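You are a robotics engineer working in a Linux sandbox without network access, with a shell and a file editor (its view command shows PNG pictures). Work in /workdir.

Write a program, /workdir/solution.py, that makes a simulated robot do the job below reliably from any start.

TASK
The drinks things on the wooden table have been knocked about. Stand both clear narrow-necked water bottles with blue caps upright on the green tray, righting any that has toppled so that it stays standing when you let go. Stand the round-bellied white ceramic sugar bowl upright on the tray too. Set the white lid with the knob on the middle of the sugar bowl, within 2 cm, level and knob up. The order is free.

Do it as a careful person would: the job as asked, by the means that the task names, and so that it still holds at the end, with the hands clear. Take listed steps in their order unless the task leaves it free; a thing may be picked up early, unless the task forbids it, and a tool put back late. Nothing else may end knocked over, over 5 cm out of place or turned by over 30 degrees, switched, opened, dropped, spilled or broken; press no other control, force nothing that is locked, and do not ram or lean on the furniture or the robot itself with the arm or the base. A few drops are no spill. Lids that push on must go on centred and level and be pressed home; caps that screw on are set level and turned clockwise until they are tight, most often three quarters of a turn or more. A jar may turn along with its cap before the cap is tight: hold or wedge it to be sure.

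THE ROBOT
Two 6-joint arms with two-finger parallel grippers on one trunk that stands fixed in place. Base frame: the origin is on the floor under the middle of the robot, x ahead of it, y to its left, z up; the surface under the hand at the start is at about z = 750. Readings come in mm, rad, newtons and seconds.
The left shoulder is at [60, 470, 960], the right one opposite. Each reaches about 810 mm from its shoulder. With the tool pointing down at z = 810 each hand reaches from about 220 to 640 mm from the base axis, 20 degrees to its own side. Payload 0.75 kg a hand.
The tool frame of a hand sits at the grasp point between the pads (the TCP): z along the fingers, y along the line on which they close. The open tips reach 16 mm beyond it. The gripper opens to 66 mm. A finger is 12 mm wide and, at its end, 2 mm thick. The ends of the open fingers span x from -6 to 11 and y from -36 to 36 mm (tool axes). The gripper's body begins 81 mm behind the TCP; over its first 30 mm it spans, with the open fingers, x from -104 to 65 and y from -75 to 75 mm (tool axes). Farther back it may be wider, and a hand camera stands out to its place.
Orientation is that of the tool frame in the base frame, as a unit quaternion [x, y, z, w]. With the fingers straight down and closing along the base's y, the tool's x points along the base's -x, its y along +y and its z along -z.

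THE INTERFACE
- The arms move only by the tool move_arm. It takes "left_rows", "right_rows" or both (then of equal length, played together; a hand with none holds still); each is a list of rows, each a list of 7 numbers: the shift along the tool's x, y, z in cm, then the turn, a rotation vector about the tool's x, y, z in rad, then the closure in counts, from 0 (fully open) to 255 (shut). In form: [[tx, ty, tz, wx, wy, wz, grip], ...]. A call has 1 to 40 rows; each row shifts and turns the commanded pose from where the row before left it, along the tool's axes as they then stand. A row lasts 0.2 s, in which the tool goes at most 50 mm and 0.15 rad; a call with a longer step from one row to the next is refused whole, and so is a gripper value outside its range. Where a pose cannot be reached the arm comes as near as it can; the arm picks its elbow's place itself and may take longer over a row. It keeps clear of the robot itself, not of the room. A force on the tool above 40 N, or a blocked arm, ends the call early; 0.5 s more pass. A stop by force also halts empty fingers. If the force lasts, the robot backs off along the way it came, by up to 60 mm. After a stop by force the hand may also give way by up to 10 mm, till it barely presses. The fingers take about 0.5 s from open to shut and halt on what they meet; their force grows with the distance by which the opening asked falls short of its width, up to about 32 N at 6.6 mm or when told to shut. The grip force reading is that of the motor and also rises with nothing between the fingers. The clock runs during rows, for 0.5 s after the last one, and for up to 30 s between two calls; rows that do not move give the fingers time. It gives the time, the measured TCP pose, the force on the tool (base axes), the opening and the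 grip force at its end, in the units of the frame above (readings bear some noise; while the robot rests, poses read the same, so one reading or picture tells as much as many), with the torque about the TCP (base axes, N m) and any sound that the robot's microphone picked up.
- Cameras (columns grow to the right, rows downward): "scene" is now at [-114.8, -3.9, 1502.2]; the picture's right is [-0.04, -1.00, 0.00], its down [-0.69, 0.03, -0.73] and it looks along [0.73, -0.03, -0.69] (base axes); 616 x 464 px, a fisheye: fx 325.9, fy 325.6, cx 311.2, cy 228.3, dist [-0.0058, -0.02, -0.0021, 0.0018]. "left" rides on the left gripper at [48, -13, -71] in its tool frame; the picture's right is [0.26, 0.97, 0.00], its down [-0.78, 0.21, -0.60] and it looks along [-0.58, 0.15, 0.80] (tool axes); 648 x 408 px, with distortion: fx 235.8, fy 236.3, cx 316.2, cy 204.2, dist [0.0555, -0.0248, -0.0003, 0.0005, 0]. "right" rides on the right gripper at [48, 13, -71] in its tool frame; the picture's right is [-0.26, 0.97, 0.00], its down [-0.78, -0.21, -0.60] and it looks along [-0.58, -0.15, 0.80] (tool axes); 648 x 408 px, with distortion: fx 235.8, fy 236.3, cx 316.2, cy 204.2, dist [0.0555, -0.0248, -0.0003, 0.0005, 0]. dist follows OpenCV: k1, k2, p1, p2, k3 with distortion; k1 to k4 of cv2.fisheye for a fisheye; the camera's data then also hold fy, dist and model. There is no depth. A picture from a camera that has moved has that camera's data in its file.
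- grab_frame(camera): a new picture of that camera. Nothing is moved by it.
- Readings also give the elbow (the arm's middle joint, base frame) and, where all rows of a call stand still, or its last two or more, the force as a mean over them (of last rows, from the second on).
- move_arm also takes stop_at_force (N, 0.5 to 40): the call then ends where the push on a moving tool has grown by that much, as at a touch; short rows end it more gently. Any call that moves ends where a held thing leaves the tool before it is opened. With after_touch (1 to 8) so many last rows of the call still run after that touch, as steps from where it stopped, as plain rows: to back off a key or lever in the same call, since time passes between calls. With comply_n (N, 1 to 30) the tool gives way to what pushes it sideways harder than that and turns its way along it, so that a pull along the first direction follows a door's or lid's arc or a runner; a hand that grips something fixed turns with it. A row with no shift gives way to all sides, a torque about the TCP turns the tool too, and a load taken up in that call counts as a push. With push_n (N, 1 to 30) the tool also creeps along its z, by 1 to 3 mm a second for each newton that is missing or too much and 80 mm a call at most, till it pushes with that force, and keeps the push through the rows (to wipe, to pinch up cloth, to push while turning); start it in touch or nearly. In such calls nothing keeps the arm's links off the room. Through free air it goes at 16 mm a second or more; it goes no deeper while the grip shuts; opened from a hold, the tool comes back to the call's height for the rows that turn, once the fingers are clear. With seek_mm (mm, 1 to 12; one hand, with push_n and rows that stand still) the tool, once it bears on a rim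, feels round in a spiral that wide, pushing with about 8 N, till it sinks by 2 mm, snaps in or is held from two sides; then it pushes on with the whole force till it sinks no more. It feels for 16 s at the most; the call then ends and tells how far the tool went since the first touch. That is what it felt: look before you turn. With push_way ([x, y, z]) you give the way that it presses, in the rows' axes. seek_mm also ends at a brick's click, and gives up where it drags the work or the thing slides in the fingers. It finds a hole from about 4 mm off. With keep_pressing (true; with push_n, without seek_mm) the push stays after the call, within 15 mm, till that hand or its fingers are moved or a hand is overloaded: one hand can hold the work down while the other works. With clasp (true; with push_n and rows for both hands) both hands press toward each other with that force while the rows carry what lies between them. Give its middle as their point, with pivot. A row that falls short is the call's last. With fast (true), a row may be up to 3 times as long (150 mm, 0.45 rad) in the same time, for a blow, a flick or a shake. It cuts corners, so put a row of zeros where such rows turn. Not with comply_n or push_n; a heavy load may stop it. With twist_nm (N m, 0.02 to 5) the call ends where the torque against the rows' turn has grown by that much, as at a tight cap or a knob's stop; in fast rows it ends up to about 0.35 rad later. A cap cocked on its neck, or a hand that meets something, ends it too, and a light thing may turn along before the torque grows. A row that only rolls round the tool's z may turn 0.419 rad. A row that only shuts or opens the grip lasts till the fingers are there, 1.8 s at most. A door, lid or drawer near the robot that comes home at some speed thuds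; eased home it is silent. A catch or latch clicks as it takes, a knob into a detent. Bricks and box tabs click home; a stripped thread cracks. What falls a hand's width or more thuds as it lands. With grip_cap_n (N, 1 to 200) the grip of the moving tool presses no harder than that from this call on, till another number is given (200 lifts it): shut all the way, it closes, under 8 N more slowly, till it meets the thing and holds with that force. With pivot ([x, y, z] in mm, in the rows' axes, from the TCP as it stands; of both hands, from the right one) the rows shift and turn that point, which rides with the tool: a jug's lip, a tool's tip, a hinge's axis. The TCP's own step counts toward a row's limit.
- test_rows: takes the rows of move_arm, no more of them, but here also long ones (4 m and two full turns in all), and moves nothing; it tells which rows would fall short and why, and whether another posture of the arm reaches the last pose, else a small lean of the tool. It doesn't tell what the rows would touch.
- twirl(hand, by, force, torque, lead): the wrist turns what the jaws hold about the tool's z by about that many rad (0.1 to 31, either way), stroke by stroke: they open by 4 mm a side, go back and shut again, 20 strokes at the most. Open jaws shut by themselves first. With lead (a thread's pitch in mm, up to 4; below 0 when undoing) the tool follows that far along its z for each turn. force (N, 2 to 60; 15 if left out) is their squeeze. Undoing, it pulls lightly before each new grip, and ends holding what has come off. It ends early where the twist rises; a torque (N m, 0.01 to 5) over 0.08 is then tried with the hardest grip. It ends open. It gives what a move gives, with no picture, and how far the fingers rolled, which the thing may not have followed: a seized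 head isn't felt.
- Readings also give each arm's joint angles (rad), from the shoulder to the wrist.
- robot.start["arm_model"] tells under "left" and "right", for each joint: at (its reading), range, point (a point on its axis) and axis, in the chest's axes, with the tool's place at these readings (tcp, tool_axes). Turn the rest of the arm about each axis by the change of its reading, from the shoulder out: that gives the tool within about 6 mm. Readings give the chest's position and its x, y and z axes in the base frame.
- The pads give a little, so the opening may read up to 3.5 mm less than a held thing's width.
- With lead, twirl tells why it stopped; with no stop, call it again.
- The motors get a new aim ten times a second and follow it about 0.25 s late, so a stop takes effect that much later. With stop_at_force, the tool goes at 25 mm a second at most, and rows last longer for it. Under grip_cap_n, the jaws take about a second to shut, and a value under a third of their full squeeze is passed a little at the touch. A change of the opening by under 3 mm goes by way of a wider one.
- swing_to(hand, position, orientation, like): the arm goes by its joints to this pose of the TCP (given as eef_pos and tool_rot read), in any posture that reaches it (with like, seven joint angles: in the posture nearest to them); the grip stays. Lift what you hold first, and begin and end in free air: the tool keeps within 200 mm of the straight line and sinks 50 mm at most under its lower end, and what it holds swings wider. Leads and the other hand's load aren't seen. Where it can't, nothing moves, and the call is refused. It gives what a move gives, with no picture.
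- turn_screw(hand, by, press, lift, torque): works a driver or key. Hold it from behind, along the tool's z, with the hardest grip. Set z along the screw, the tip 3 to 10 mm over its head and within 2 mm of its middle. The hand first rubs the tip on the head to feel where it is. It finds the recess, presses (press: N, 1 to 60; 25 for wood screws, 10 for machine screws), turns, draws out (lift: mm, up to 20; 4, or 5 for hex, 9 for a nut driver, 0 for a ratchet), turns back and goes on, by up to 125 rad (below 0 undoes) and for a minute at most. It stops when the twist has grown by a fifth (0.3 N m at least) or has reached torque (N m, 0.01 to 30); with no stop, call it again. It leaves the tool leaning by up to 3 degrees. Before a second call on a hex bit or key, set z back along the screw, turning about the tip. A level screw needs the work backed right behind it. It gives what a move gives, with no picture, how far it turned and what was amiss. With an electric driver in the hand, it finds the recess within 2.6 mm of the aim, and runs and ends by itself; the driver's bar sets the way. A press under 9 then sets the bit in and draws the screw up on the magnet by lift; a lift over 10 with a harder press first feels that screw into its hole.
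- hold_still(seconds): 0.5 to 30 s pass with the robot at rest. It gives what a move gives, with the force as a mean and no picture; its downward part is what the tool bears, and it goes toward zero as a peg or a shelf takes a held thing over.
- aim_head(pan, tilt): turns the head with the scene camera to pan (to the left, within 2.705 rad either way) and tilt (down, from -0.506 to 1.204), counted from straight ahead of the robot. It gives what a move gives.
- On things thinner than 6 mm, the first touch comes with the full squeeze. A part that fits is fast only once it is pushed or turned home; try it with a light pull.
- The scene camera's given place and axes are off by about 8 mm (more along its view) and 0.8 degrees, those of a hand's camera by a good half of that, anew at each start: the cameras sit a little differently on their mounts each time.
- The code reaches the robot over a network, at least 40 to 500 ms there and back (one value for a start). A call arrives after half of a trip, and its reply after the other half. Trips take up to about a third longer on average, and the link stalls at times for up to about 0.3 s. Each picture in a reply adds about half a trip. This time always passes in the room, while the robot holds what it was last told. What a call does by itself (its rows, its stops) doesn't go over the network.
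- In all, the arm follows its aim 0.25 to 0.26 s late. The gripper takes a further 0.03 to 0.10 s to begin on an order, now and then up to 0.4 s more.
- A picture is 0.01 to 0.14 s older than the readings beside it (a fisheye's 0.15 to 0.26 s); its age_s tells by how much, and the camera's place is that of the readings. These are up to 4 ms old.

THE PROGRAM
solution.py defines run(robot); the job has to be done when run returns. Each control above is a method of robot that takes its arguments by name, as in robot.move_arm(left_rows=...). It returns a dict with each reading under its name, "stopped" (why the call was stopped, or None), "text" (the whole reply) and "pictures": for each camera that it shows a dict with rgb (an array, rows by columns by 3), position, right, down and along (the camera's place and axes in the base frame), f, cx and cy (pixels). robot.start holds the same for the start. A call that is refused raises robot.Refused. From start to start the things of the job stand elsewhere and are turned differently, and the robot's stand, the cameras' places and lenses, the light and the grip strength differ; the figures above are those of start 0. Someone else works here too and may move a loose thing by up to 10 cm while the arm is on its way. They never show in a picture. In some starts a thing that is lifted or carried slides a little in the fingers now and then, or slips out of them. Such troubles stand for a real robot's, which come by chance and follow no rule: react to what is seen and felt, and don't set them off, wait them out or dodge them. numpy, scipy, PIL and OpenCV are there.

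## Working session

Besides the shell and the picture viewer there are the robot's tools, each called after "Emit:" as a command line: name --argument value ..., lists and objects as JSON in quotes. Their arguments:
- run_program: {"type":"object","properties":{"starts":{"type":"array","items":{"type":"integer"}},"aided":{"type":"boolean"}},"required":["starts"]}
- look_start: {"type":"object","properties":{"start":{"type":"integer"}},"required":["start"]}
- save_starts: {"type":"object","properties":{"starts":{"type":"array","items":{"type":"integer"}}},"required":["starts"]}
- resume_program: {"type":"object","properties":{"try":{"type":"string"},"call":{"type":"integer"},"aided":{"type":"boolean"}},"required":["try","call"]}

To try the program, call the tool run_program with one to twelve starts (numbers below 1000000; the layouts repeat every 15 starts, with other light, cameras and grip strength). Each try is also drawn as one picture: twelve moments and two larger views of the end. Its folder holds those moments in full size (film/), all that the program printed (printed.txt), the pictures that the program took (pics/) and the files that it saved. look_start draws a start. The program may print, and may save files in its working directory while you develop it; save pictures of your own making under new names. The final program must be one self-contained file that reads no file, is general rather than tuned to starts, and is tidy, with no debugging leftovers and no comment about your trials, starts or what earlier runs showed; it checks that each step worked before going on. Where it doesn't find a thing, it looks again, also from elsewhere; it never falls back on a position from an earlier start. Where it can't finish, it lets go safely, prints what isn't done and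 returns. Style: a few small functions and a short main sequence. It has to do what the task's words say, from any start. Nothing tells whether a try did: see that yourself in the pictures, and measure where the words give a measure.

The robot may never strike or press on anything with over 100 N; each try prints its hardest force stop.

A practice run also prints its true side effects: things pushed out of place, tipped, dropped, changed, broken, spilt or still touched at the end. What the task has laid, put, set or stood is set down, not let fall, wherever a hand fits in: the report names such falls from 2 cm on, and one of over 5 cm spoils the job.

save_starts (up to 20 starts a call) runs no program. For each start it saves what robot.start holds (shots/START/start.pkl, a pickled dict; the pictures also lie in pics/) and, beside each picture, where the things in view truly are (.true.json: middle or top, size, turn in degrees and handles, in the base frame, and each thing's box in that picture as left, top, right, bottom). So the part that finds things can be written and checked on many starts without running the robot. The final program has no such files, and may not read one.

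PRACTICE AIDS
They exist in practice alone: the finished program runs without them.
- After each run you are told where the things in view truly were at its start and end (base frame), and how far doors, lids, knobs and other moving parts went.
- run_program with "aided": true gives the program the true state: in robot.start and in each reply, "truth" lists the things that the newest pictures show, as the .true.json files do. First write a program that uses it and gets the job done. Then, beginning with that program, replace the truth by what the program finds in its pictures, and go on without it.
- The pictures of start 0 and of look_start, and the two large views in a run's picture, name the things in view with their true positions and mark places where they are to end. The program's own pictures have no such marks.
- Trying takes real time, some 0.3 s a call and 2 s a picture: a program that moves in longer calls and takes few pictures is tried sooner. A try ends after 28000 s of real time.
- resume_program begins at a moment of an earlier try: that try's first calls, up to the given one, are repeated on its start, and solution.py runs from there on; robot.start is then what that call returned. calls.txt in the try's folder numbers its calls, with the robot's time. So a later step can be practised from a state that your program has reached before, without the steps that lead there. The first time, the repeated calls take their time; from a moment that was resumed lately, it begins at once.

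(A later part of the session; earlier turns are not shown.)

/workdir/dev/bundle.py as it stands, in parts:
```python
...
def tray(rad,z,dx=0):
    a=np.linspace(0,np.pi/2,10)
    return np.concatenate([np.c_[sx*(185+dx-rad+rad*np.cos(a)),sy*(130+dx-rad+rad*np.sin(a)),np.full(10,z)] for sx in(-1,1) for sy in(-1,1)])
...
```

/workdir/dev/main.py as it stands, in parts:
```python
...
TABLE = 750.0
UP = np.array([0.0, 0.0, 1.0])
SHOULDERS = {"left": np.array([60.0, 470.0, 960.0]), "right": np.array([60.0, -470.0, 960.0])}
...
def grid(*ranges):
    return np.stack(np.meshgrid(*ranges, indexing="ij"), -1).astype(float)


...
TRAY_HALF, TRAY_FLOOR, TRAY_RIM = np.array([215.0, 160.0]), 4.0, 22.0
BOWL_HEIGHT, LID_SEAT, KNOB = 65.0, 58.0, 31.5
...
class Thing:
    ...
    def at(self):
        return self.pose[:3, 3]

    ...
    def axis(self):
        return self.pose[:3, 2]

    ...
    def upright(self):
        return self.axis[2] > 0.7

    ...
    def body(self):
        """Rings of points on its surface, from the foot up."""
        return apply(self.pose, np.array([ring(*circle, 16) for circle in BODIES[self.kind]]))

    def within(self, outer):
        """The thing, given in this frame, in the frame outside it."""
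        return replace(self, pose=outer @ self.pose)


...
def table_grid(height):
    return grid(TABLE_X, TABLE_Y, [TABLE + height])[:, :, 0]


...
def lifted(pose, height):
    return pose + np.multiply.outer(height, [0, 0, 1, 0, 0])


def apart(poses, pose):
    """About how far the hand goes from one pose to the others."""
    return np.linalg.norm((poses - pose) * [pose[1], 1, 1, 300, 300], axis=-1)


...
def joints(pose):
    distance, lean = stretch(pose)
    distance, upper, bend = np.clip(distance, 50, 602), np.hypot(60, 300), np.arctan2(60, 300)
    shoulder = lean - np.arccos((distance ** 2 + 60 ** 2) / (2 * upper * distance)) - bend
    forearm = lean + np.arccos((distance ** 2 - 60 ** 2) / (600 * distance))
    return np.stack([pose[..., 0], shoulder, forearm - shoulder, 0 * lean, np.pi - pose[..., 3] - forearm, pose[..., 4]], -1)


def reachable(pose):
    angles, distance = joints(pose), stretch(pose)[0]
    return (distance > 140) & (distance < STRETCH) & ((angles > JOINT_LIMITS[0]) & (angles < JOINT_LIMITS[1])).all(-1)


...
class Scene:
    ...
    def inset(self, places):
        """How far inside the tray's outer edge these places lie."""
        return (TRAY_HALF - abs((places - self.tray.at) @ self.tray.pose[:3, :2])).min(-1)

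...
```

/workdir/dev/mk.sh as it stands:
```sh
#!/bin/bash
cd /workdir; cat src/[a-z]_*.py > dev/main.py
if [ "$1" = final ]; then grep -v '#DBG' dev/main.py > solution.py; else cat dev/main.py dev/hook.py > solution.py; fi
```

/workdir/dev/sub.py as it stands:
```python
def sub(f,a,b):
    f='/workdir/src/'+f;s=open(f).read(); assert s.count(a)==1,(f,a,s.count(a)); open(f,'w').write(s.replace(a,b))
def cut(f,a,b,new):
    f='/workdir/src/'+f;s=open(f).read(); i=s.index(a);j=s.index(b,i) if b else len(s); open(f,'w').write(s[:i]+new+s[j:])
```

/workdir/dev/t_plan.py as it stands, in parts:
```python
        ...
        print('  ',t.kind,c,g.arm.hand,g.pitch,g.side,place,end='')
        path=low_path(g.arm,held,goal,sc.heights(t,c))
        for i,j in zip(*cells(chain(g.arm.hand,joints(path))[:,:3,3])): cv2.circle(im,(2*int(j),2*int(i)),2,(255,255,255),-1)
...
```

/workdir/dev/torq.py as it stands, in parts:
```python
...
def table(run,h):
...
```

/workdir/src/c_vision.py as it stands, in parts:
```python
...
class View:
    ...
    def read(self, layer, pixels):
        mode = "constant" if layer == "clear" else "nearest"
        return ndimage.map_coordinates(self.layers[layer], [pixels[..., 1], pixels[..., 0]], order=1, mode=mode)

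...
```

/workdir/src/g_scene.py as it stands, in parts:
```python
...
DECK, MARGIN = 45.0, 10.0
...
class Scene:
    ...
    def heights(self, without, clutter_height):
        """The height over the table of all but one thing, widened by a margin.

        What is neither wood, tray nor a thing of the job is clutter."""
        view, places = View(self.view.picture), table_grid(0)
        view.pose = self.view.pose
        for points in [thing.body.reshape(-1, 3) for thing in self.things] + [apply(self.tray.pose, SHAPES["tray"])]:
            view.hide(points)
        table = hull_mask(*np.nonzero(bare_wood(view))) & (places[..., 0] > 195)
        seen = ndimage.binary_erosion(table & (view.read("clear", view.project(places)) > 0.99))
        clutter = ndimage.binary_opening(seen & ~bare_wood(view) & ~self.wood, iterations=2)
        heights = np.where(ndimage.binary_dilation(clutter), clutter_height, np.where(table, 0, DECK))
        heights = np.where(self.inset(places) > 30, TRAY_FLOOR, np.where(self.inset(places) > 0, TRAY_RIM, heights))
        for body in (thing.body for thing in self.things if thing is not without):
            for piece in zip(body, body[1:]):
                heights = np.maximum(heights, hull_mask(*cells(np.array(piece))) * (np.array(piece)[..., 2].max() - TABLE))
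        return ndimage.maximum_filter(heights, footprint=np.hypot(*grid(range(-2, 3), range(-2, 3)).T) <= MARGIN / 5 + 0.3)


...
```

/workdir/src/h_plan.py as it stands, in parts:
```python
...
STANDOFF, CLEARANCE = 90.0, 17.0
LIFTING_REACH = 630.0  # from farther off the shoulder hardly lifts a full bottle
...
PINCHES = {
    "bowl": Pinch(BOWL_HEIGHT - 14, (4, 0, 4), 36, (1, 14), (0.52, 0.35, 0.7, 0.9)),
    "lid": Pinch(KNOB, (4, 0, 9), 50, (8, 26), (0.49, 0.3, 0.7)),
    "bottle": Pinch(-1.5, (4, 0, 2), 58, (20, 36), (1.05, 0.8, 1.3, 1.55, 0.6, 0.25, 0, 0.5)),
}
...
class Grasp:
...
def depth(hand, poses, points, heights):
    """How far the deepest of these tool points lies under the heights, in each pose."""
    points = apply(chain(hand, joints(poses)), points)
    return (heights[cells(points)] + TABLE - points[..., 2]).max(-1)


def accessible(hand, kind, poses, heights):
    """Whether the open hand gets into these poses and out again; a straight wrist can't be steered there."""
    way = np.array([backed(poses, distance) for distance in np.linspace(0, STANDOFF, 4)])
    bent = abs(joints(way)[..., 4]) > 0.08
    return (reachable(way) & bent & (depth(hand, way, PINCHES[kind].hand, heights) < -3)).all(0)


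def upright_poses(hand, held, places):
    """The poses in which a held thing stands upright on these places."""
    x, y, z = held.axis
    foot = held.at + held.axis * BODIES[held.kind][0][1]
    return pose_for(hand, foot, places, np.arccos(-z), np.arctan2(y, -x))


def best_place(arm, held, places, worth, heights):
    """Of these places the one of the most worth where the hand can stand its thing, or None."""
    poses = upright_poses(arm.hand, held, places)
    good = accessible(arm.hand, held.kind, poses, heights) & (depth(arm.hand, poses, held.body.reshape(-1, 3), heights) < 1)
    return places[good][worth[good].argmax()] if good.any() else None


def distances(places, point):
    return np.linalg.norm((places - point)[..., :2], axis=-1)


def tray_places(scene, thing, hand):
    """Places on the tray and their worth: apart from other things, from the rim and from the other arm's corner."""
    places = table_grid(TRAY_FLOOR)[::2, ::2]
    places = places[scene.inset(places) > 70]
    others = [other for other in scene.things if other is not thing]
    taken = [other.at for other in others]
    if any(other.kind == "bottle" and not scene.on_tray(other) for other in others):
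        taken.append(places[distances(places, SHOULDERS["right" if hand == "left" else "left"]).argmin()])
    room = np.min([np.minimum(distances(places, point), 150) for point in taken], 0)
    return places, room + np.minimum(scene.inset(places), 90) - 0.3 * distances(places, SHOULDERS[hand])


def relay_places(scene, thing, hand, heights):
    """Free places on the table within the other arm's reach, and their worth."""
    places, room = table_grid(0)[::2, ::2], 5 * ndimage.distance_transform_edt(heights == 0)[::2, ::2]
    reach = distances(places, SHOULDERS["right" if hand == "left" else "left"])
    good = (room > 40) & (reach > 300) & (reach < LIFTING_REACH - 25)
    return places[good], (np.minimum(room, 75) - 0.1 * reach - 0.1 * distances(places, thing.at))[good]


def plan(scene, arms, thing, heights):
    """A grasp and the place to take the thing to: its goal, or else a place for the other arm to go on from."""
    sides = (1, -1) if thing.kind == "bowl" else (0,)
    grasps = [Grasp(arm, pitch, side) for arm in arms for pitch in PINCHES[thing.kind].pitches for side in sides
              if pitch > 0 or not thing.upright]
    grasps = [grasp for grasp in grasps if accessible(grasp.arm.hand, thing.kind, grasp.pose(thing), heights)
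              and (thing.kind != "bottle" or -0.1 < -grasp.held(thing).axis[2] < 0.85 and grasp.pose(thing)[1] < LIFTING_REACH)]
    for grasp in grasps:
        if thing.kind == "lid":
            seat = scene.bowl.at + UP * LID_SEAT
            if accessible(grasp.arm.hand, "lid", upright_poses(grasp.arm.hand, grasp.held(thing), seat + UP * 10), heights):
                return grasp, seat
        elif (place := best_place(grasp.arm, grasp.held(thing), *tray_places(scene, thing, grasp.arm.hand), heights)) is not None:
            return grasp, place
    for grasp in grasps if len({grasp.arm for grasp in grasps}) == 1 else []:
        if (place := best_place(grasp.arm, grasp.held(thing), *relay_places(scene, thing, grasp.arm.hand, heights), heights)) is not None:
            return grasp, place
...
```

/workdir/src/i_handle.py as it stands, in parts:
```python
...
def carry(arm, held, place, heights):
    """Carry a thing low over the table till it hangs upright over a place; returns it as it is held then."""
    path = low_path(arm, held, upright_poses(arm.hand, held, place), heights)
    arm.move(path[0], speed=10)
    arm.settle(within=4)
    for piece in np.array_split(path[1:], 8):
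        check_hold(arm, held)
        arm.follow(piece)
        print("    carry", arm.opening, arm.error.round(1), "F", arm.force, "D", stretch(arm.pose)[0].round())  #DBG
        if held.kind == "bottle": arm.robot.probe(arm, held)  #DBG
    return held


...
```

View /workdir/v/a.png

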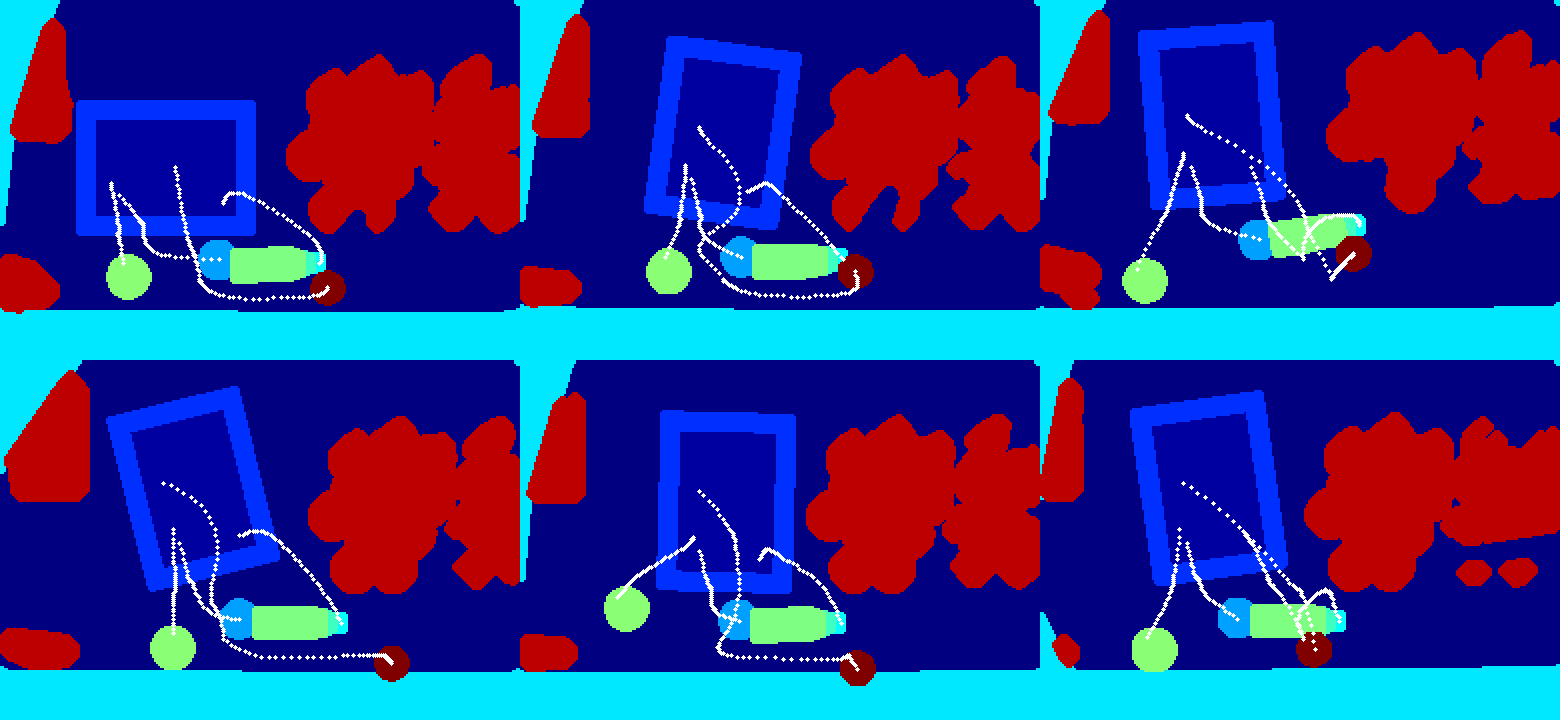

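```bash
cd /workdir; python - <<'E'
import sys; sys.path.insert(0,'dev')
from sub import *
cut('h_plan.py','def best_place',None,'''def distances(places, point):
    return np.linalg.norm((places - point)[..., :2], axis=-1)


def goal_places(scene, thing, server):
    """The places where a thing may end, and their worth: apart from other things and the rim, near the arm."""
    if thing.kind == "lid":
        return scene.bowl.at[None] + UP * LID_SEAT, np.zeros(1)
    places = table_grid(TRAY_FLOOR)[::2, ::2]
    places = places[scene.inset(places) > 70]
    room = np.min([np.full(len(places), 150)] + [distances(places, other.at) for other in scene.things if other is not thing], 0)
    return places, room + np.minimum(scene.inset(places), 90) - 0.3 * distances(places, SHOULDERS[server])


def relay_places(thing, server, heights):
    """Free places on the table from which the serving arm can take a thing, and their worth."""
    places, room = table_grid(0)[::2, ::2], 5 * ndimage.distance_transform_edt(heights == 0)[::2, ::2]
    reach = distances(places, SHOULDERS[server])
    good = (room > 40) & (reach > 300) & (reach < LIFTING_REACH - 25)
    return places[good], (np.minimum(room, 75) - 0.1 * reach - 0.1 * distances(places, thing.at))[good]


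def grasps(arm, thing, heights):
    """The ways in which an arm can take a thing so that it can stand it upright."""
    for pitch in PINCHES[thing.kind].pitches:
        for side in (1, -1) if thing.kind == "bowl" else (0,):
            grasp = Grasp(arm, pitch, side)
            pose, tip = grasp.pose(thing), -grasp.held(thing).axis[2]
            liftable = thing.kind != "bottle" or (-0.1 < tip < 0.85 and pose[1] < LIFTING_REACH)
            if liftable and accessible(arm.hand, thing.kind, pose, heights):
                yield grasp


def plan(scene, arms, thing, heights):
    """A grasp and a place for a thing, or None: the arm nearer to the tray serves it, the other one hands on."""
    server, helper = sorted(arms, key=lambda arm: distances(scene.tray.at, SHOULDERS[arm.hand]))
    for arm, (places, worth) in ((server, goal_places(scene, thing, server.hand)), (helper, relay_places(thing, server.hand, heights))):
        options = []
        for rank, grasp in enumerate(grasps(arm, thing, heights)):
            held = grasp.held(thing)
            poses = upright_poses(arm.hand, held, places)
            free = (depth(arm.hand, poses, held.body.reshape(-1, 3), heights) < 1) | (places[:, 2] > TABLE + TRAY_RIM)
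            good = free & accessible(arm.hand, thing.kind, poses, heights)
            options += [(value - 8 * rank, grasp, place) for value, place in zip(worth[good], places[good])]
        if options:
            return max(options, key=lambda option: option[0])[1:]
    return None


def cheapest_bends(straight, risk):
    """How to bend each pose of a straight path, in steps of 1 cm, for the least risk and detour."""
    steps = grid(range(-20, 21), range(-20, 21)).reshape(-1, 2)
    bends, middle = np.pad(steps * [10 / straight[:, 1].mean(), 10], ((0, 0), (0, 3))), len(steps) // 2
    jumps = ((steps[:, None] - steps) ** 2).sum(-1)
    effort = np.where(jumps > 8, np.inf, 0.1 * jumps)
    total, ways = effort[middle], np.c_[np.full(len(steps), middle), np.arange(len(steps))]
    for pose in straight[1:-1]:
        options = total + risk(pose + bends) + effort
        total, ways = options.min(1), np.c_[ways[options.argmin(1)], np.arange(len(steps))]
    smooth = ndimage.gaussian_filter1d(bends[ways[middle]], 1, axis=0)
    return smooth - np.linspace(smooth[0], smooth[-1], len(smooth))


def low_path(arm, held, goal, heights):
    """The way to the goal that keeps the held thing nearest to the table."""
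    points = np.vstack([held.body.reshape(-1, 3), PINCHES[held.kind].hand])
    wider = ndimage.maximum_filter(heights, 3)

    def risk(poses):
        return (depth(arm.hand, poses, points, wider) / TRAY_RIM) ** 2 + 50 * ~reachable(lifted(poses, CLEARANCE))

    path = np.linspace(arm.pose, goal, 41)
    path = lifted(path, depth(arm.hand, path, points, 0 * heights))
    path += cheapest_bends(path, risk)
    needed = np.where(apart(path, path[0]) > 15, depth(arm.hand, path, points, heights), 0)
    ramps = -6.0 * np.maximum(abs(np.arange(-9, 10)) - 1, 0)
    print("  path: lift", needed.max().round(), "unreachable", (~reachable(path)).sum())  #DBG
    return lifted(path, ndimage.grey_dilation(needed, structure=ramps) + CLEARANCE)


''')
E
dev/mk.sh; python dev/t_plan.py | grep -v calib
```

```text
runs/005_start1/log.pkl [] [array([ 277.3, -172.9,  959.5]), array([ 339.6, -149.5,  782. ])]
   bowl 120.0 left 0.35 1 [510. 350. 754.]  path: lift 22.0 unreachable 0
   lid 120.0 left 0.49 0 [510. 350. 812.]  path: lift 69.0 unreachable 0
   bottle 120.0 right 0.8 0 [300. 150. 750.]  path: lift 45.0 unreachable 0
   bottle 120.0 left 0.8 0 [510. 200. 754.]  path: lift 22.0 unreachable 0
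   bottle 120.0 right 0.25 0 [290. -40. 750.]  path: lift 0.0 unreachable 0
   bottle 120.0 left 0.8 0 [640. 280. 754.]  path: lift 22.0 unreachable 0
7.258390665054321
runs/005_start10/log.pkl [] [array([ 317.4, -191.3,  959.5]), array([ 347.8, -155.8,  782. ])]
   bowl 120.0 left 0.35 1 [550. 220. 754.]  path: lift 22.0 unreachable 0
   lid 120.0 left 0.49 0 [550. 220. 812.]  path: lift 69.0 unreachable 0
   bottle 120.0 right 0.8 0 [300. 140. 750.]  path: lift 56.0 unreachable 0
   bottle 120.0 left 0.8 0 [520.  80. 754.]  path: lift 22.0 unreachable 0
   bottle 120.0 right 0.25 0 [300. -50. 750.]  path: lift 4.0 unreachable 0
   bottle 120.0 left 1.3 0 [700. 200. 754.]  path: lift 69.0 unreachable 0
7.833490371704102
runs/005_start11/log.pkl [] [array([ 363.5, -136.6,  959.5]), array([ 432.8, -148. ,  782. ])]
   bowl 120.0 left 0.35 1 [580. 270. 754.]  path: lift 22.0 unreachable 0
   lid 120.0 left 0.49 0 [580. 270. 812.]  path: lift 69.0 unreachable 0
   bottle 120.0 right 0.8 0 [300. -80. 750.]  path: lift 0.0 unreachable 0
   bottle 120.0 left 0.8 0 [580. 120. 754.]  path: lift 64.0 unreachable 0
   bottle 55.0 right 0.25 0 [350. -10. 750.]  path: lift 0.0 unreachable 0
   bottle 120.0 left 1.3 0 [730. 280. 754.]  path: lift 22.0 unreachable 0
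10.043694972991943
runs/005_start3/log.pkl [] [array([ 238.1, -332.8,  959.5]), array([ 340.5, -202.8,  782. ])]
   bowl 120.0 left 0.35 1 [540. 200. 754.]  path: lift 22.0 unreachable 0
   lid 120.0 left 0.49 0 [540. 200. 812.]  path: lift 69.0 unreachable 0
   bottle 120.0 right 0.8 0 [300.  90. 750.]  path: lift 0.0 unreachable 0
   bottle 120.0 left 0.8 0 [690. 240. 754.]  path: lift 22.0 unreachable 0
   bottle 120.0 right 0.25 0 [290. -80. 750.]  path: lift 0.0 unreachable 0
   bottle 120.0 left 0.8 0 [570.  60. 754.]  path: lift 22.0 unreachable 0
9.636708736419678
runs/005_start6/log.pkl [] [array([ 226.7, -195.7,  959.5]), array([ 340. , -150.1,  782. ])]
   bowl 120.0 left 0.35 1 [520. 200. 754.]  path: lift 22.0 unreachable 0
   lid 120.0 left 0.49 0 [520. 200. 812.]  path: lift 69.0 unreachable 0
   bottle 120.0 right 0.8 0 [290. 150. 750.]  path: lift 45.0 unreachable 0
   bottle 120.0 left 0.8 0 [510.  60. 754.]  path: lift 22.0 unreachable 0
   bottle 120.0 right 0.25 0 [290. -40. 750.]  path: lift 6.0 unreachable 0
   bottle 120.0 left 0.8 0 [670. 200. 754.]  path: lift 22.0 unreachable 0
9.271377801895142
runs/005_start9/log.pkl [] [array([273.6, -38.8, 959.5]), array([345.1, -98.9, 782. ])]
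   bowl 120.0 left 0.35 1 [540. 280. 754.]  path: lift 22.0 unreachable 0
   lid 120.0 left 0.49 0 [540. 280. 812.]  path: lift 69.0 unreachable 0
   bottle 120.0 left 0.8 0 [570. 140. 754.]  path: lift 64.0 unreachable 0
   bottle 120.0 right 0.25 0 [300. -10. 750.]  path: lift 7.0 unreachable 0
   bottle 120.0 left 0.8 0 [690. 290. 754.]  path: lift 98.0 unreachable 0
8.755344152450562
```

View /workdir/v/a.png

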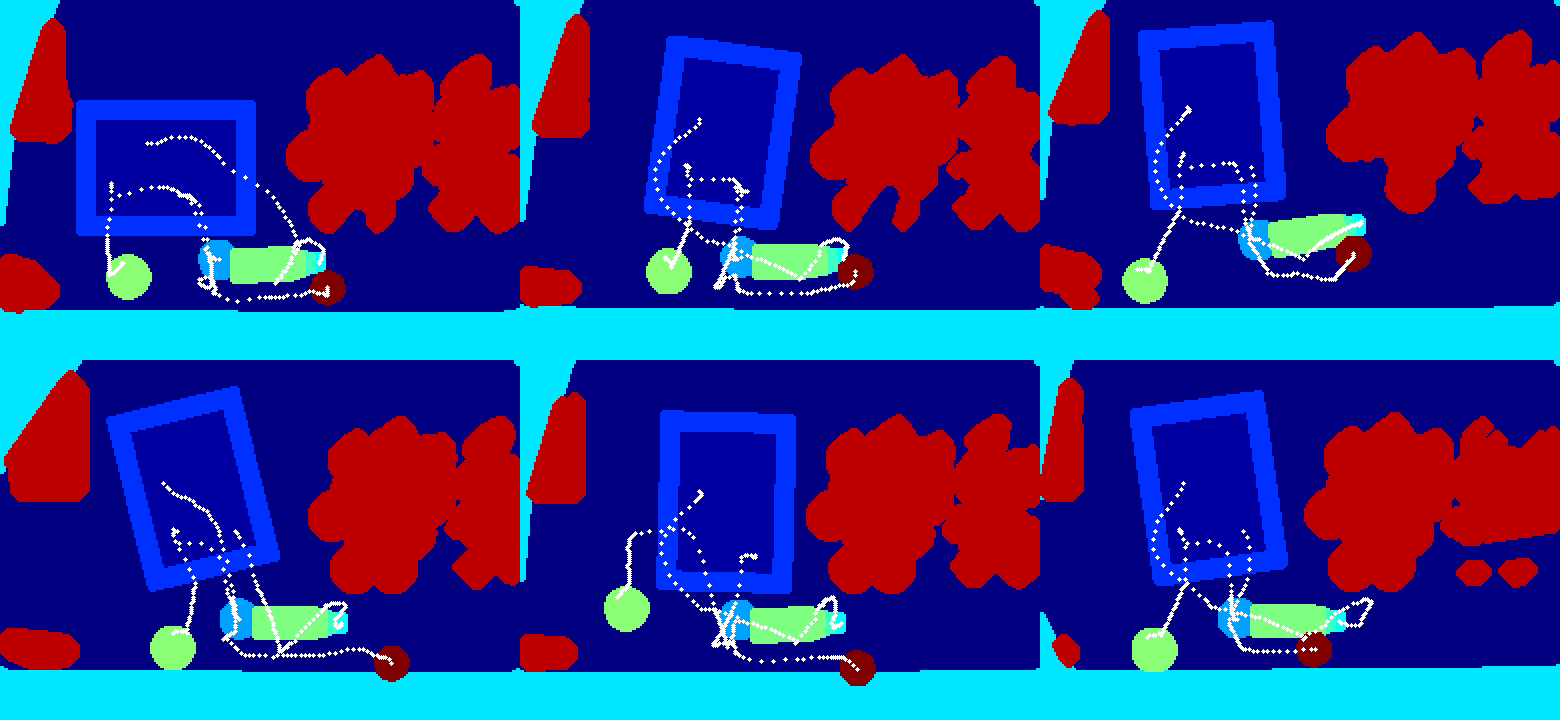

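```bash
cd /workdir; python - <<'E'
import sys; sys.path.insert(0,'dev')
from sub import *
cut('h_plan.py','def cheapest_bends',None,'''def route(places, costs, start, goal):
    """The cheapest way between two points over a grid of places, smoothed."""
    first, last = (np.unravel_index(distances(places, point).argmin(), costs.shape) for point in (start, goal))
    moves = np.array([(i, j) for i in (-1, 0, 1) for j in (-1, 0, 1) if i or j])
    totals = np.full(costs.shape, np.inf)
    totals[last] = 0
    for _ in range(sum(costs.shape)):
        options = np.array([np.roll(totals, -move, (0, 1)) + costs * np.hypot(*move) for move in moves])
        totals = np.minimum(totals, options.min(0))
    way = [first]
    while way[-1] != last:
        way.append(tuple((way[-1] + moves[options[:, way[-1][0], way[-1][1]].argmin()]) % costs.shape))
    smooth = ndimage.gaussian_filter1d([places[cell] for cell in way], 1.5, axis=0, mode="nearest")
    return np.vstack([[*start[:2], TABLE], smooth[1:-1], [*goal[:2], TABLE]])


def low_path(arm, held, place, heights):
    """The way to stand a thing on a place that keeps it nearest to the table."""
    points, thing = np.vstack([held.body.reshape(-1, 3), PINCHES[held.kind].hand]), held.within(arm.tool)
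    if thing.upright:
        places = table_grid(0)[::2, ::2]
        poses = upright_poses(arm.hand, held, places)
        risks = 3 * (depth(arm.hand, poses, points, heights) / TRAY_RIM) ** 2 + 100 * ~reachable(lifted(poses, CLEARANCE))
        path = upright_poses(arm.hand, held, route(places, 1 + risks + ndimage.gaussian_filter(risks, 1.2), thing.at, place))
    else:
        path = np.linspace(arm.pose, upright_poses(arm.hand, held, place), 41)
        path = lifted(path, depth(arm.hand, path, points, 0 * heights))
    needed = np.where(apart(path, path[0]) > 25, depth(arm.hand, path, points, heights), 0)
    ramps = -6.0 * np.maximum(abs(np.arange(-12, 13)) - 1, 0)
    print("  path: lift", needed.max().round(), "unreachable", (~reachable(path)).sum(), "n", len(path))  #DBG
    return lifted(path, ndimage.grey_dilation(needed, structure=ramps) + CLEARANCE)


''')
sub('h_plan.py','''    room = np.min([np.full(len(places), 150)] + [distances(places, other.at) for other in scene.things if other is not thing], 0)
    return places, room + np.minimum(scene.inset(places), 90) - 0.3 * distances(places, SHOULDERS[server])''','''    room = np.min([np.full(len(places), 135)] + [distances(places, other.at) for other in scene.things if other is not thing], 0)
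    out_of_the_way = 0.25 * distances(places, thing.at) * (thing.kind == "bottle")
    return places, room + np.minimum(scene.inset(places), 90) + out_of_the_way - 0.4 * distances(places, SHOULDERS[server])''')
sub('i_handle.py','low_path(arm, held, upright_poses(arm.hand, held, place), heights)','low_path(arm, held, place, heights)')
sub('i_handle.py','np.array_split(path[1:], 8)','np.array_split(path[1:], len(path) // 6 + 1)')
s=open('dev/t_plan.py').read()
s=s.replace("path=low_path(g.arm,held,goal,","g.arm.angles=joints(g.arm.pose)-g.arm.offsets;path=low_path(g.arm,held,place,")
open('dev/t_plan.py','w').write(s)
E
dev/mk.sh; python dev/t_plan.py | grep -v calib
```

```text
runs/005_start1/log.pkl [] [array([ 277.3, -172.9,  959.5]), array([ 339.6, -149.5,  782. ])]
   bowl 120.0 left 0.35 1 [510. 350. 754.]  path: lift 22.0 unreachable 0 n 22
   lid 120.0 left 0.49 0 [510. 350. 812.]  path: lift 69.0 unreachable 0 n 40
   bottle 120.0 right 0.8 0 [300. 150. 750.]  path: lift 45.0 unreachable 0 n 34
   bottle 120.0 left 0.8 0 [650. 360. 754.]  path: lift 22.0 unreachable 0 n 41
   bottle 120.0 right 0.25 0 [290. -40. 750.]  path: lift 45.0 unreachable 0 n 41
   bottle 120.0 left 0.8 0 [510. 210. 754.]  path: lift 22.0 unreachable 0 n 37
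3.1726393699645996
runs/005_start10/log.pkl [] [array([ 317.4, -191.3,  959.5]), array([ 347.8, -155.8,  782. ])]
   bowl 120.0 left 0.35 1 [550. 220. 754.]  path: lift 22.0 unreachable 0 n 24
   lid 120.0 left 0.49 0 [550. 220. 812.]  path: lift 69.0 unreachable 0 n 28
   bottle 120.0 right 0.8 0 [300. 140. 750.]  path: lift 0.0 unreachable 0 n 42
   bottle 120.0 left 0.8 0 [680. 210. 754.]  path: lift 22.0 unreachable 0 n 61
   bottle 120.0 right 0.25 0 [300. -50. 750.]  path: lift 45.0 unreachable 0 n 41
   bottle 120.0 left 0.8 0 [530.  90. 754.]  path: lift 22.0 unreachable 0 n 30
3.4112002849578857
runs/005_start11/log.pkl [] [array([ 363.5, -136.6,  959.5]), array([ 432.8, -148. ,  782. ])]
   bowl 120.0 left 0.35 1 [580. 270. 754.]  path: lift 22.0 unreachable 0 n 30
   lid 120.0 left 0.49 0 [580. 270. 812.]  path: lift 69.0 unreachable 0 n 23
   bottle 120.0 right 0.8 0 [300. -80. 750.]  path: lift 0.0 unreachable 0 n 10
   bottle 120.0 left 0.8 0 [710. 290. 754.]  path: lift 22.0 unreachable 0 n 86
   bottle 55.0 right 0.25 0 [350. -10. 750.]  path: lift 34.0 unreachable 0 n 41
   bottle 120.0 left 0.8 0 [660. 160. 754.]  path: lift 22.0 unreachable 0 n 37
4.867794513702393
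runs/005_start3/log.pkl [] [array([ 238.1, -332.8,  959.5]), array([ 340.5, -202.8,  782. ])]
   bowl 120.0 left 0.35 1 [540. 200. 754.]  path: lift 22.0 unreachable 0 n 27
   lid 120.0 left 0.49 0 [540. 200. 812.]  path: lift 69.0 unreachable 0 n 23
   bottle 120.0 right 0.8 0 [300.  90. 750.]  path: lift 0.0 unreachable 0 n 45
   bottle 120.0 left 0.8 0 [690. 240. 754.]  path: lift 22.0 unreachable 0 n 59
   bottle 120.0 right 0.25 0 [290. -80. 750.]  path: lift 45.0 unreachable 0 n 41
   bottle 120.0 left 0.8 0 [640. 120. 754.]  path: lift 22.0 unreachable 0 n 37
3.2773563861846924
runs/005_start6/log.pkl [] [array([ 226.7, -195.7,  959.5]), array([ 340. , -150.1,  782. ])]
   bowl 120.0 left 0.35 1 [520. 200. 754.]  path: lift 22.0 unreachable 0 n 28
   lid 120.0 left 0.49 0 [520. 200. 812.]  path: lift 69.0 unreachable 0 n 25
   bottle 120.0 right 0.8 0 [290. 150. 750.]  path: lift 0.0 unreachable 0 n 38
   bottle 120.0 left 0.8 0 [660. 200. 754.]  path: lift 22.0 unreachable 0 n 58
   bottle 120.0 right 0.25 0 [290. -40. 750.]  path: lift 45.0 unreachable 0 n 41
   bottle 120.0 left 0.8 0 [580.  80. 754.]  path: lift 22.0 unreachable 0 n 31
3.2039031982421875
runs/005_start9/log.pkl [] [array([273.6, -38.8, 959.5]), array([345.1, -98.9, 782. ])]
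   bowl 120.0 left 0.35 1 [540. 280. 754.]  path: lift 22.0 unreachable 0 n 28
   lid 120.0 left 0.49 0 [540. 280. 812.]  path: lift 69.0 unreachable 0 n 26
   bottle 120.0 left 0.8 0 [680. 290. 754.]  path: lift 22.0 unreachable 0 n 66
   bottle 120.0 right 0.25 0 [300. -10. 750.]  path: lift 45.0 unreachable 0 n 41
   bottle 120.0 left 0.8 0 [620. 170. 754.]  path: lift 22.0 unreachable 0 n 33
3.039536952972412
```

View /workdir/v/a.png

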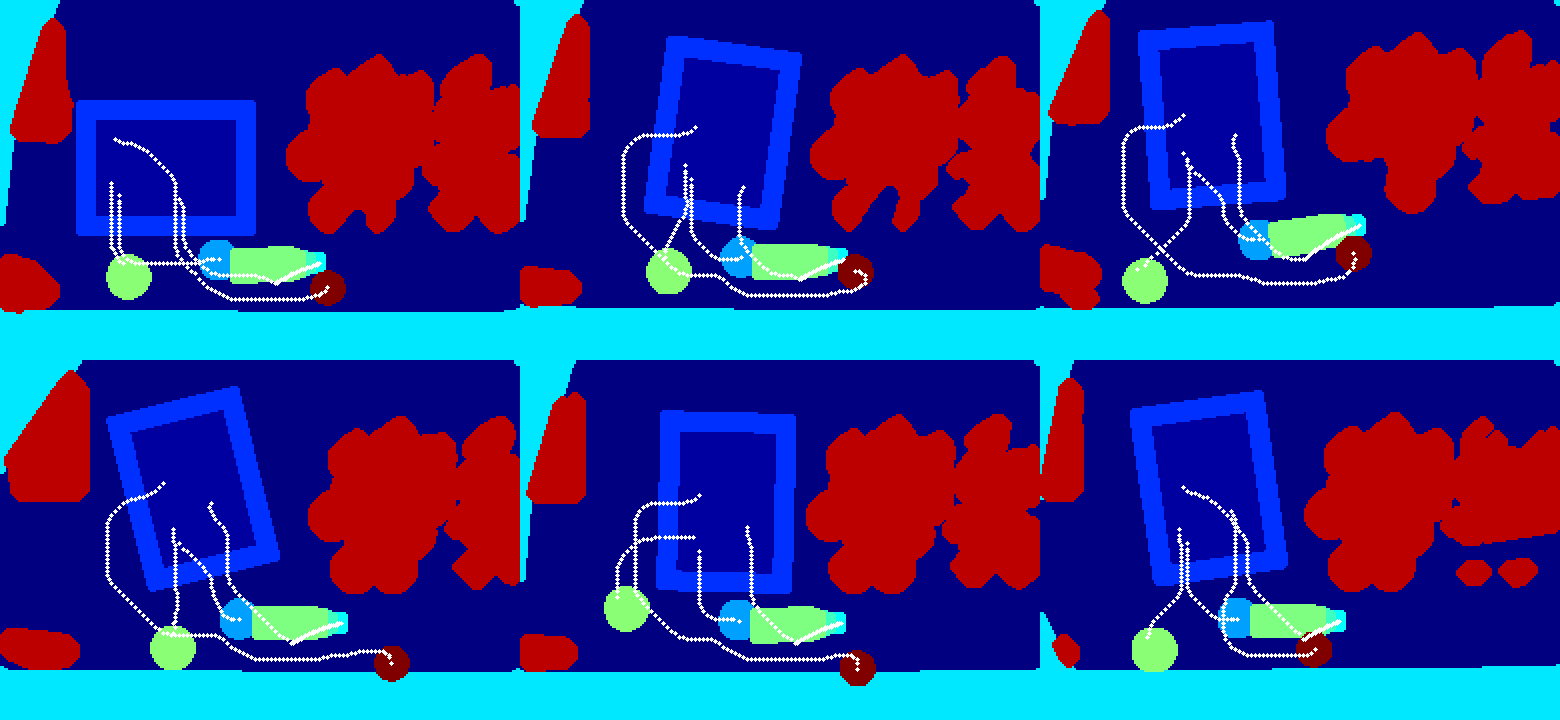

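```bash
cd /workdir; python - <<'E'
import sys; sys.path.insert(0,'dev')
from sub import *
cut('h_plan.py','def low_path',None,'''def low_path(arm, held, place, heights):
    """The way to stand a thing on a place that keeps it nearest to the table."""
    points, thing = np.vstack([held.body.reshape(-1, 3), PINCHES[held.kind].hand]), held.within(arm.tool)

    def risk(poses):
        return (depth(arm.hand, poses, points, heights) / TRAY_RIM) ** 2 + 100 * ~reachable(lifted(poses, CLEARANCE))

    if thing.upright:
        places = table_grid(0)[::2, ::2]
        risks = risk(upright_poses(arm.hand, held, places))
        path = upright_poses(arm.hand, held, route(places, 1 + risks + ndimage.gaussian_filter(risks, 1.2), thing.at, place))
    else:
        bulges = grid(np.linspace(-0.2, 0.2, 5), np.linspace(-90, 120, 8), [0], [0], [0]).reshape(-1, 1, 5)
        swings = np.linspace(arm.pose, upright_poses(arm.hand, held, place), 41) + bulges * np.sin(np.linspace([0], [np.pi], 41))
        swings = lifted(swings, depth(arm.hand, swings, points, 0 * heights))
        path = swings[(risk(swings).sum(1) + abs(bulges[:, 0]) @ [10, 0.02, 0, 0, 0]).argmin()]
    needed = np.where(apart(path, path[0]) > 25, depth(arm.hand, path, points, heights), 0)
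    ramps = -6.0 * np.maximum(abs(np.arange(-12, 13)) - 1, 0)
    print("  path: lift", needed.max().round(), "unreachable", (~reachable(path)).sum(), "n", len(path))  #DBG
    return lifted(path, ndimage.grey_dilation(needed, structure=ramps) + CLEARANCE)


''')
sub('g_scene.py','''        heights = np.where(ndimage.binary_dilation(clutter), clutter_height, np.where(table, 0, DECK))
''','''        heights = np.where(table, 0, np.where(places[..., 0] < 280, DECK, clutter_height))
        heights = np.where(ndimage.binary_dilation(clutter), clutter_height, heights)
''')
E
dev/mk.sh; python dev/t_plan.py | grep "right 0.25\|stuck"
```

```text
   bottle 120.0 right 0.25 0 [290. -40. 750.]  path: lift 16.0 unreachable 0 n 41
   bottle 120.0 right 0.25 0 [300. -50. 750.]  path: lift 11.0 unreachable 0 n 41
   bottle 55.0 right 0.25 0 [350. -10. 750.]  path: lift 0.0 unreachable 0 n 41
   bottle 120.0 right 0.25 0 [290. -80. 750.]  path: lift 16.0 unreachable 0 n 41
   bottle 120.0 right 0.25 0 [290. -40. 750.]  path: lift 20.0 unreachable 0 n 41
   bottle 120.0 right 0.25 0 [300. -10. 750.]  path: lift 38.0 unreachable 0 n 41
```

Emit:
run_program --starts '[0,11]' --aided true

```text
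start 0: the program ran to its end; ended at 733 s after 455 calls; force stops 0; side effects: none; picture: runs/009_start0/film.png
truly, at the start (base frame, mm): water bottle middle [340.0, -50.0, 782.0], turned 1.0 degrees; canteen tray top [702.0, 209.0, 754.0], turned 96.0 degrees; water bottle middle [314.0, -265.0, 856.0], turned 145.0 degrees; sugar bowl middle [409.0, 275.0, 782.0], turned -71.0 degrees; sugar bowl lid middle [351.0, 98.0, 768.0], turned -90.0 degrees; lid middle [314.0, -265.0, 960.0], turned 145.0 degrees; lid middle [343.0, -153.0, 782.0], turned 1.0 degrees; cup lid middle [478.0, -190.0, 765.0], turned -68.0 degrees; cup lid middle [478.0, -190.0, 759.0], turned 75.0 degrees; cup lid middle [481.0, -252.0, 782.0], turned -161.0 degrees; cup lid middle [567.0, -216.0, 771.0], turned -166.0 degrees; cup lid middle [478.0, -285.0, 759.0], turned 123.0 degrees; cup lid middle [609.0, -133.0, 765.0], turned -143.0 degrees; cup lid middle [609.0, -133.0, 759.0], turned 141.0 degrees; paper cup middle [270.0, 540.0, 805.0], turned -110.0 degrees; cup lid middle [582.0, -274.0, 799.0], turned -157.0 degrees
truly, at the end (base frame, mm): water bottle middle [758.0, 341.0, 860.0], turned 120.0 degrees; canteen tray top [702.0, 209.0, 754.0], turned 96.0 degrees; water bottle middle [638.0, 181.0, 860.0], turned -159.0 degrees; sugar bowl middle [626.0, 315.0, 786.0], turned -62.0 degrees; sugar bowl lid middle [626.0, 314.0, 830.0], turned -56.0 degrees; paper cup middle [270.0, 540.0, 805.0], turned -110.0 degrees; small basket lid middle [500.0, 746.0, 1036.0], turned -88.0 degrees; small lidded basket middle [500.0, 746.0, 992.0], turned -88.0 degrees; medium basket lid middle [500.0, 738.0, 948.0], turned -94.0 degrees; cup lid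 middle [478.0, -485.0, 765.0], turned -110.0 degrees; paper cup middle [250.0, 700.0, 805.0], turned -90.0 degrees; cup lid middle [478.0, -485.0, 759.0], turned -83.0 degrees; cup lid middle [507.0, -578.0, 782.0], turned -75.0 degrees; cup lid middle [560.0, -510.0, 801.0], turned -154.0 degrees; medium lidded basket middle [500.0, 738.0, 898.0], turned -94.0 degrees; near box clip middle [624.0, 602.0, 911.0], turned to -0.0 degrees (shut 0.0, open 100.0)
truly, parts that move: near box clip turns from 0 (shut) to 100 (open) degrees: -0 at the start, -0 to -0 on the way, -0 at the end; far box clip turns from 0 (shut) to 100 (open) degrees: -0 at the start, -0 to -0 on the way, -0 at the end
moves|['bowll', 'lidl', 'bottr', 'bottl', 'bottr', 'bottl']

start 11: the program ran to its end; ended at 767 s after 400 calls; force stops 0; side effects: none; picture: runs/009_start11/film.png
truly, at the start (base frame, mm): water bottle middle [416.0, -50.0, 782.0], turned -170.0 degrees; canteen tray top [714.0, 215.0, 754.0], turned -176.0 degrees; water bottle middle [366.0, -139.0, 856.0], turned 165.0 degrees; sugar bowl middle [300.0, 385.0, 782.0], turned -44.0 degrees; sugar bowl lid middle [401.0, 100.0, 768.0], turned -91.0 degrees; lid middle [366.0, -139.0, 960.0], turned 165.0 degrees; lid middle [435.0, -152.0, 782.0], turned -170.0 degrees; paper cup middle [320.0, 540.0, 805.0], turned -110.0 degrees; cup lid middle [528.0, -190.0, 765.0], turned -68.0 degrees; cup lid middle [528.0, -190.0, 759.0], turned 75.0 degrees; cup lid middle [531.0, -252.0, 782.0], turned -161.0 degrees; near box clip middle [674.0, 602.0, 911.0], turned to -0.0 degrees (shut 0.0, open 100.0); paper cup middle [300.0, 700.0, 805.0], turned -90.0 degrees
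truly, at the end (base frame, mm): water bottle middle [598.0, 147.0, 860.0], turned 64.0 degrees; canteen tray top [714.0, 215.0, 754.0], turned -176.0 degrees; water bottle middle [737.0, 289.0, 860.0], turned -137.0 degrees; sugar bowl middle [589.0, 270.0, 786.0], turned -50.0 degrees; sugar bowl lid middle [589.0, 271.0, 830.0], turned -62.0 degrees; paper cup middle [320.0, 540.0, 805.0], turned -110.0 degrees; small basket lid middle [550.0, 746.0, 1036.0], turned -88.0 degrees; small lidded basket middle [550.0, 746.0, 992.0], turned -88.0 degrees; paper cup middle [300.0, 700.0, 805.0], turned -90.0 degrees; medium basket lid middle [550.0, 738.0, 948.0], turned -94.0 degrees; cup lid middle [528.0, -485.0, 765.0], turned -110.0 degrees; cup lid middle [528.0, -485.0, 759.0], turned -83.0 degrees; medium lidded basket middle [550.0, 738.0, 898.0], turned -94.0 degrees; cup lid middle [557.0, -578.0, 782.0], turned -75.0 degrees
truly, parts that move: near box clip turns from 0 (shut) to 100 (open) degrees: -0 at the start, -0 to -0 on the way, -0 at the end; far box clip turns from 0 (shut) to 100 (open) degrees: -0 at the start, -0 to -0 on the way, -0 at the end
moves|['bowll', 'lidl', 'lidl', 'bottr', 'bottl', 'bottr', 'bottl']|Trouble: the lid is not where it was
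```

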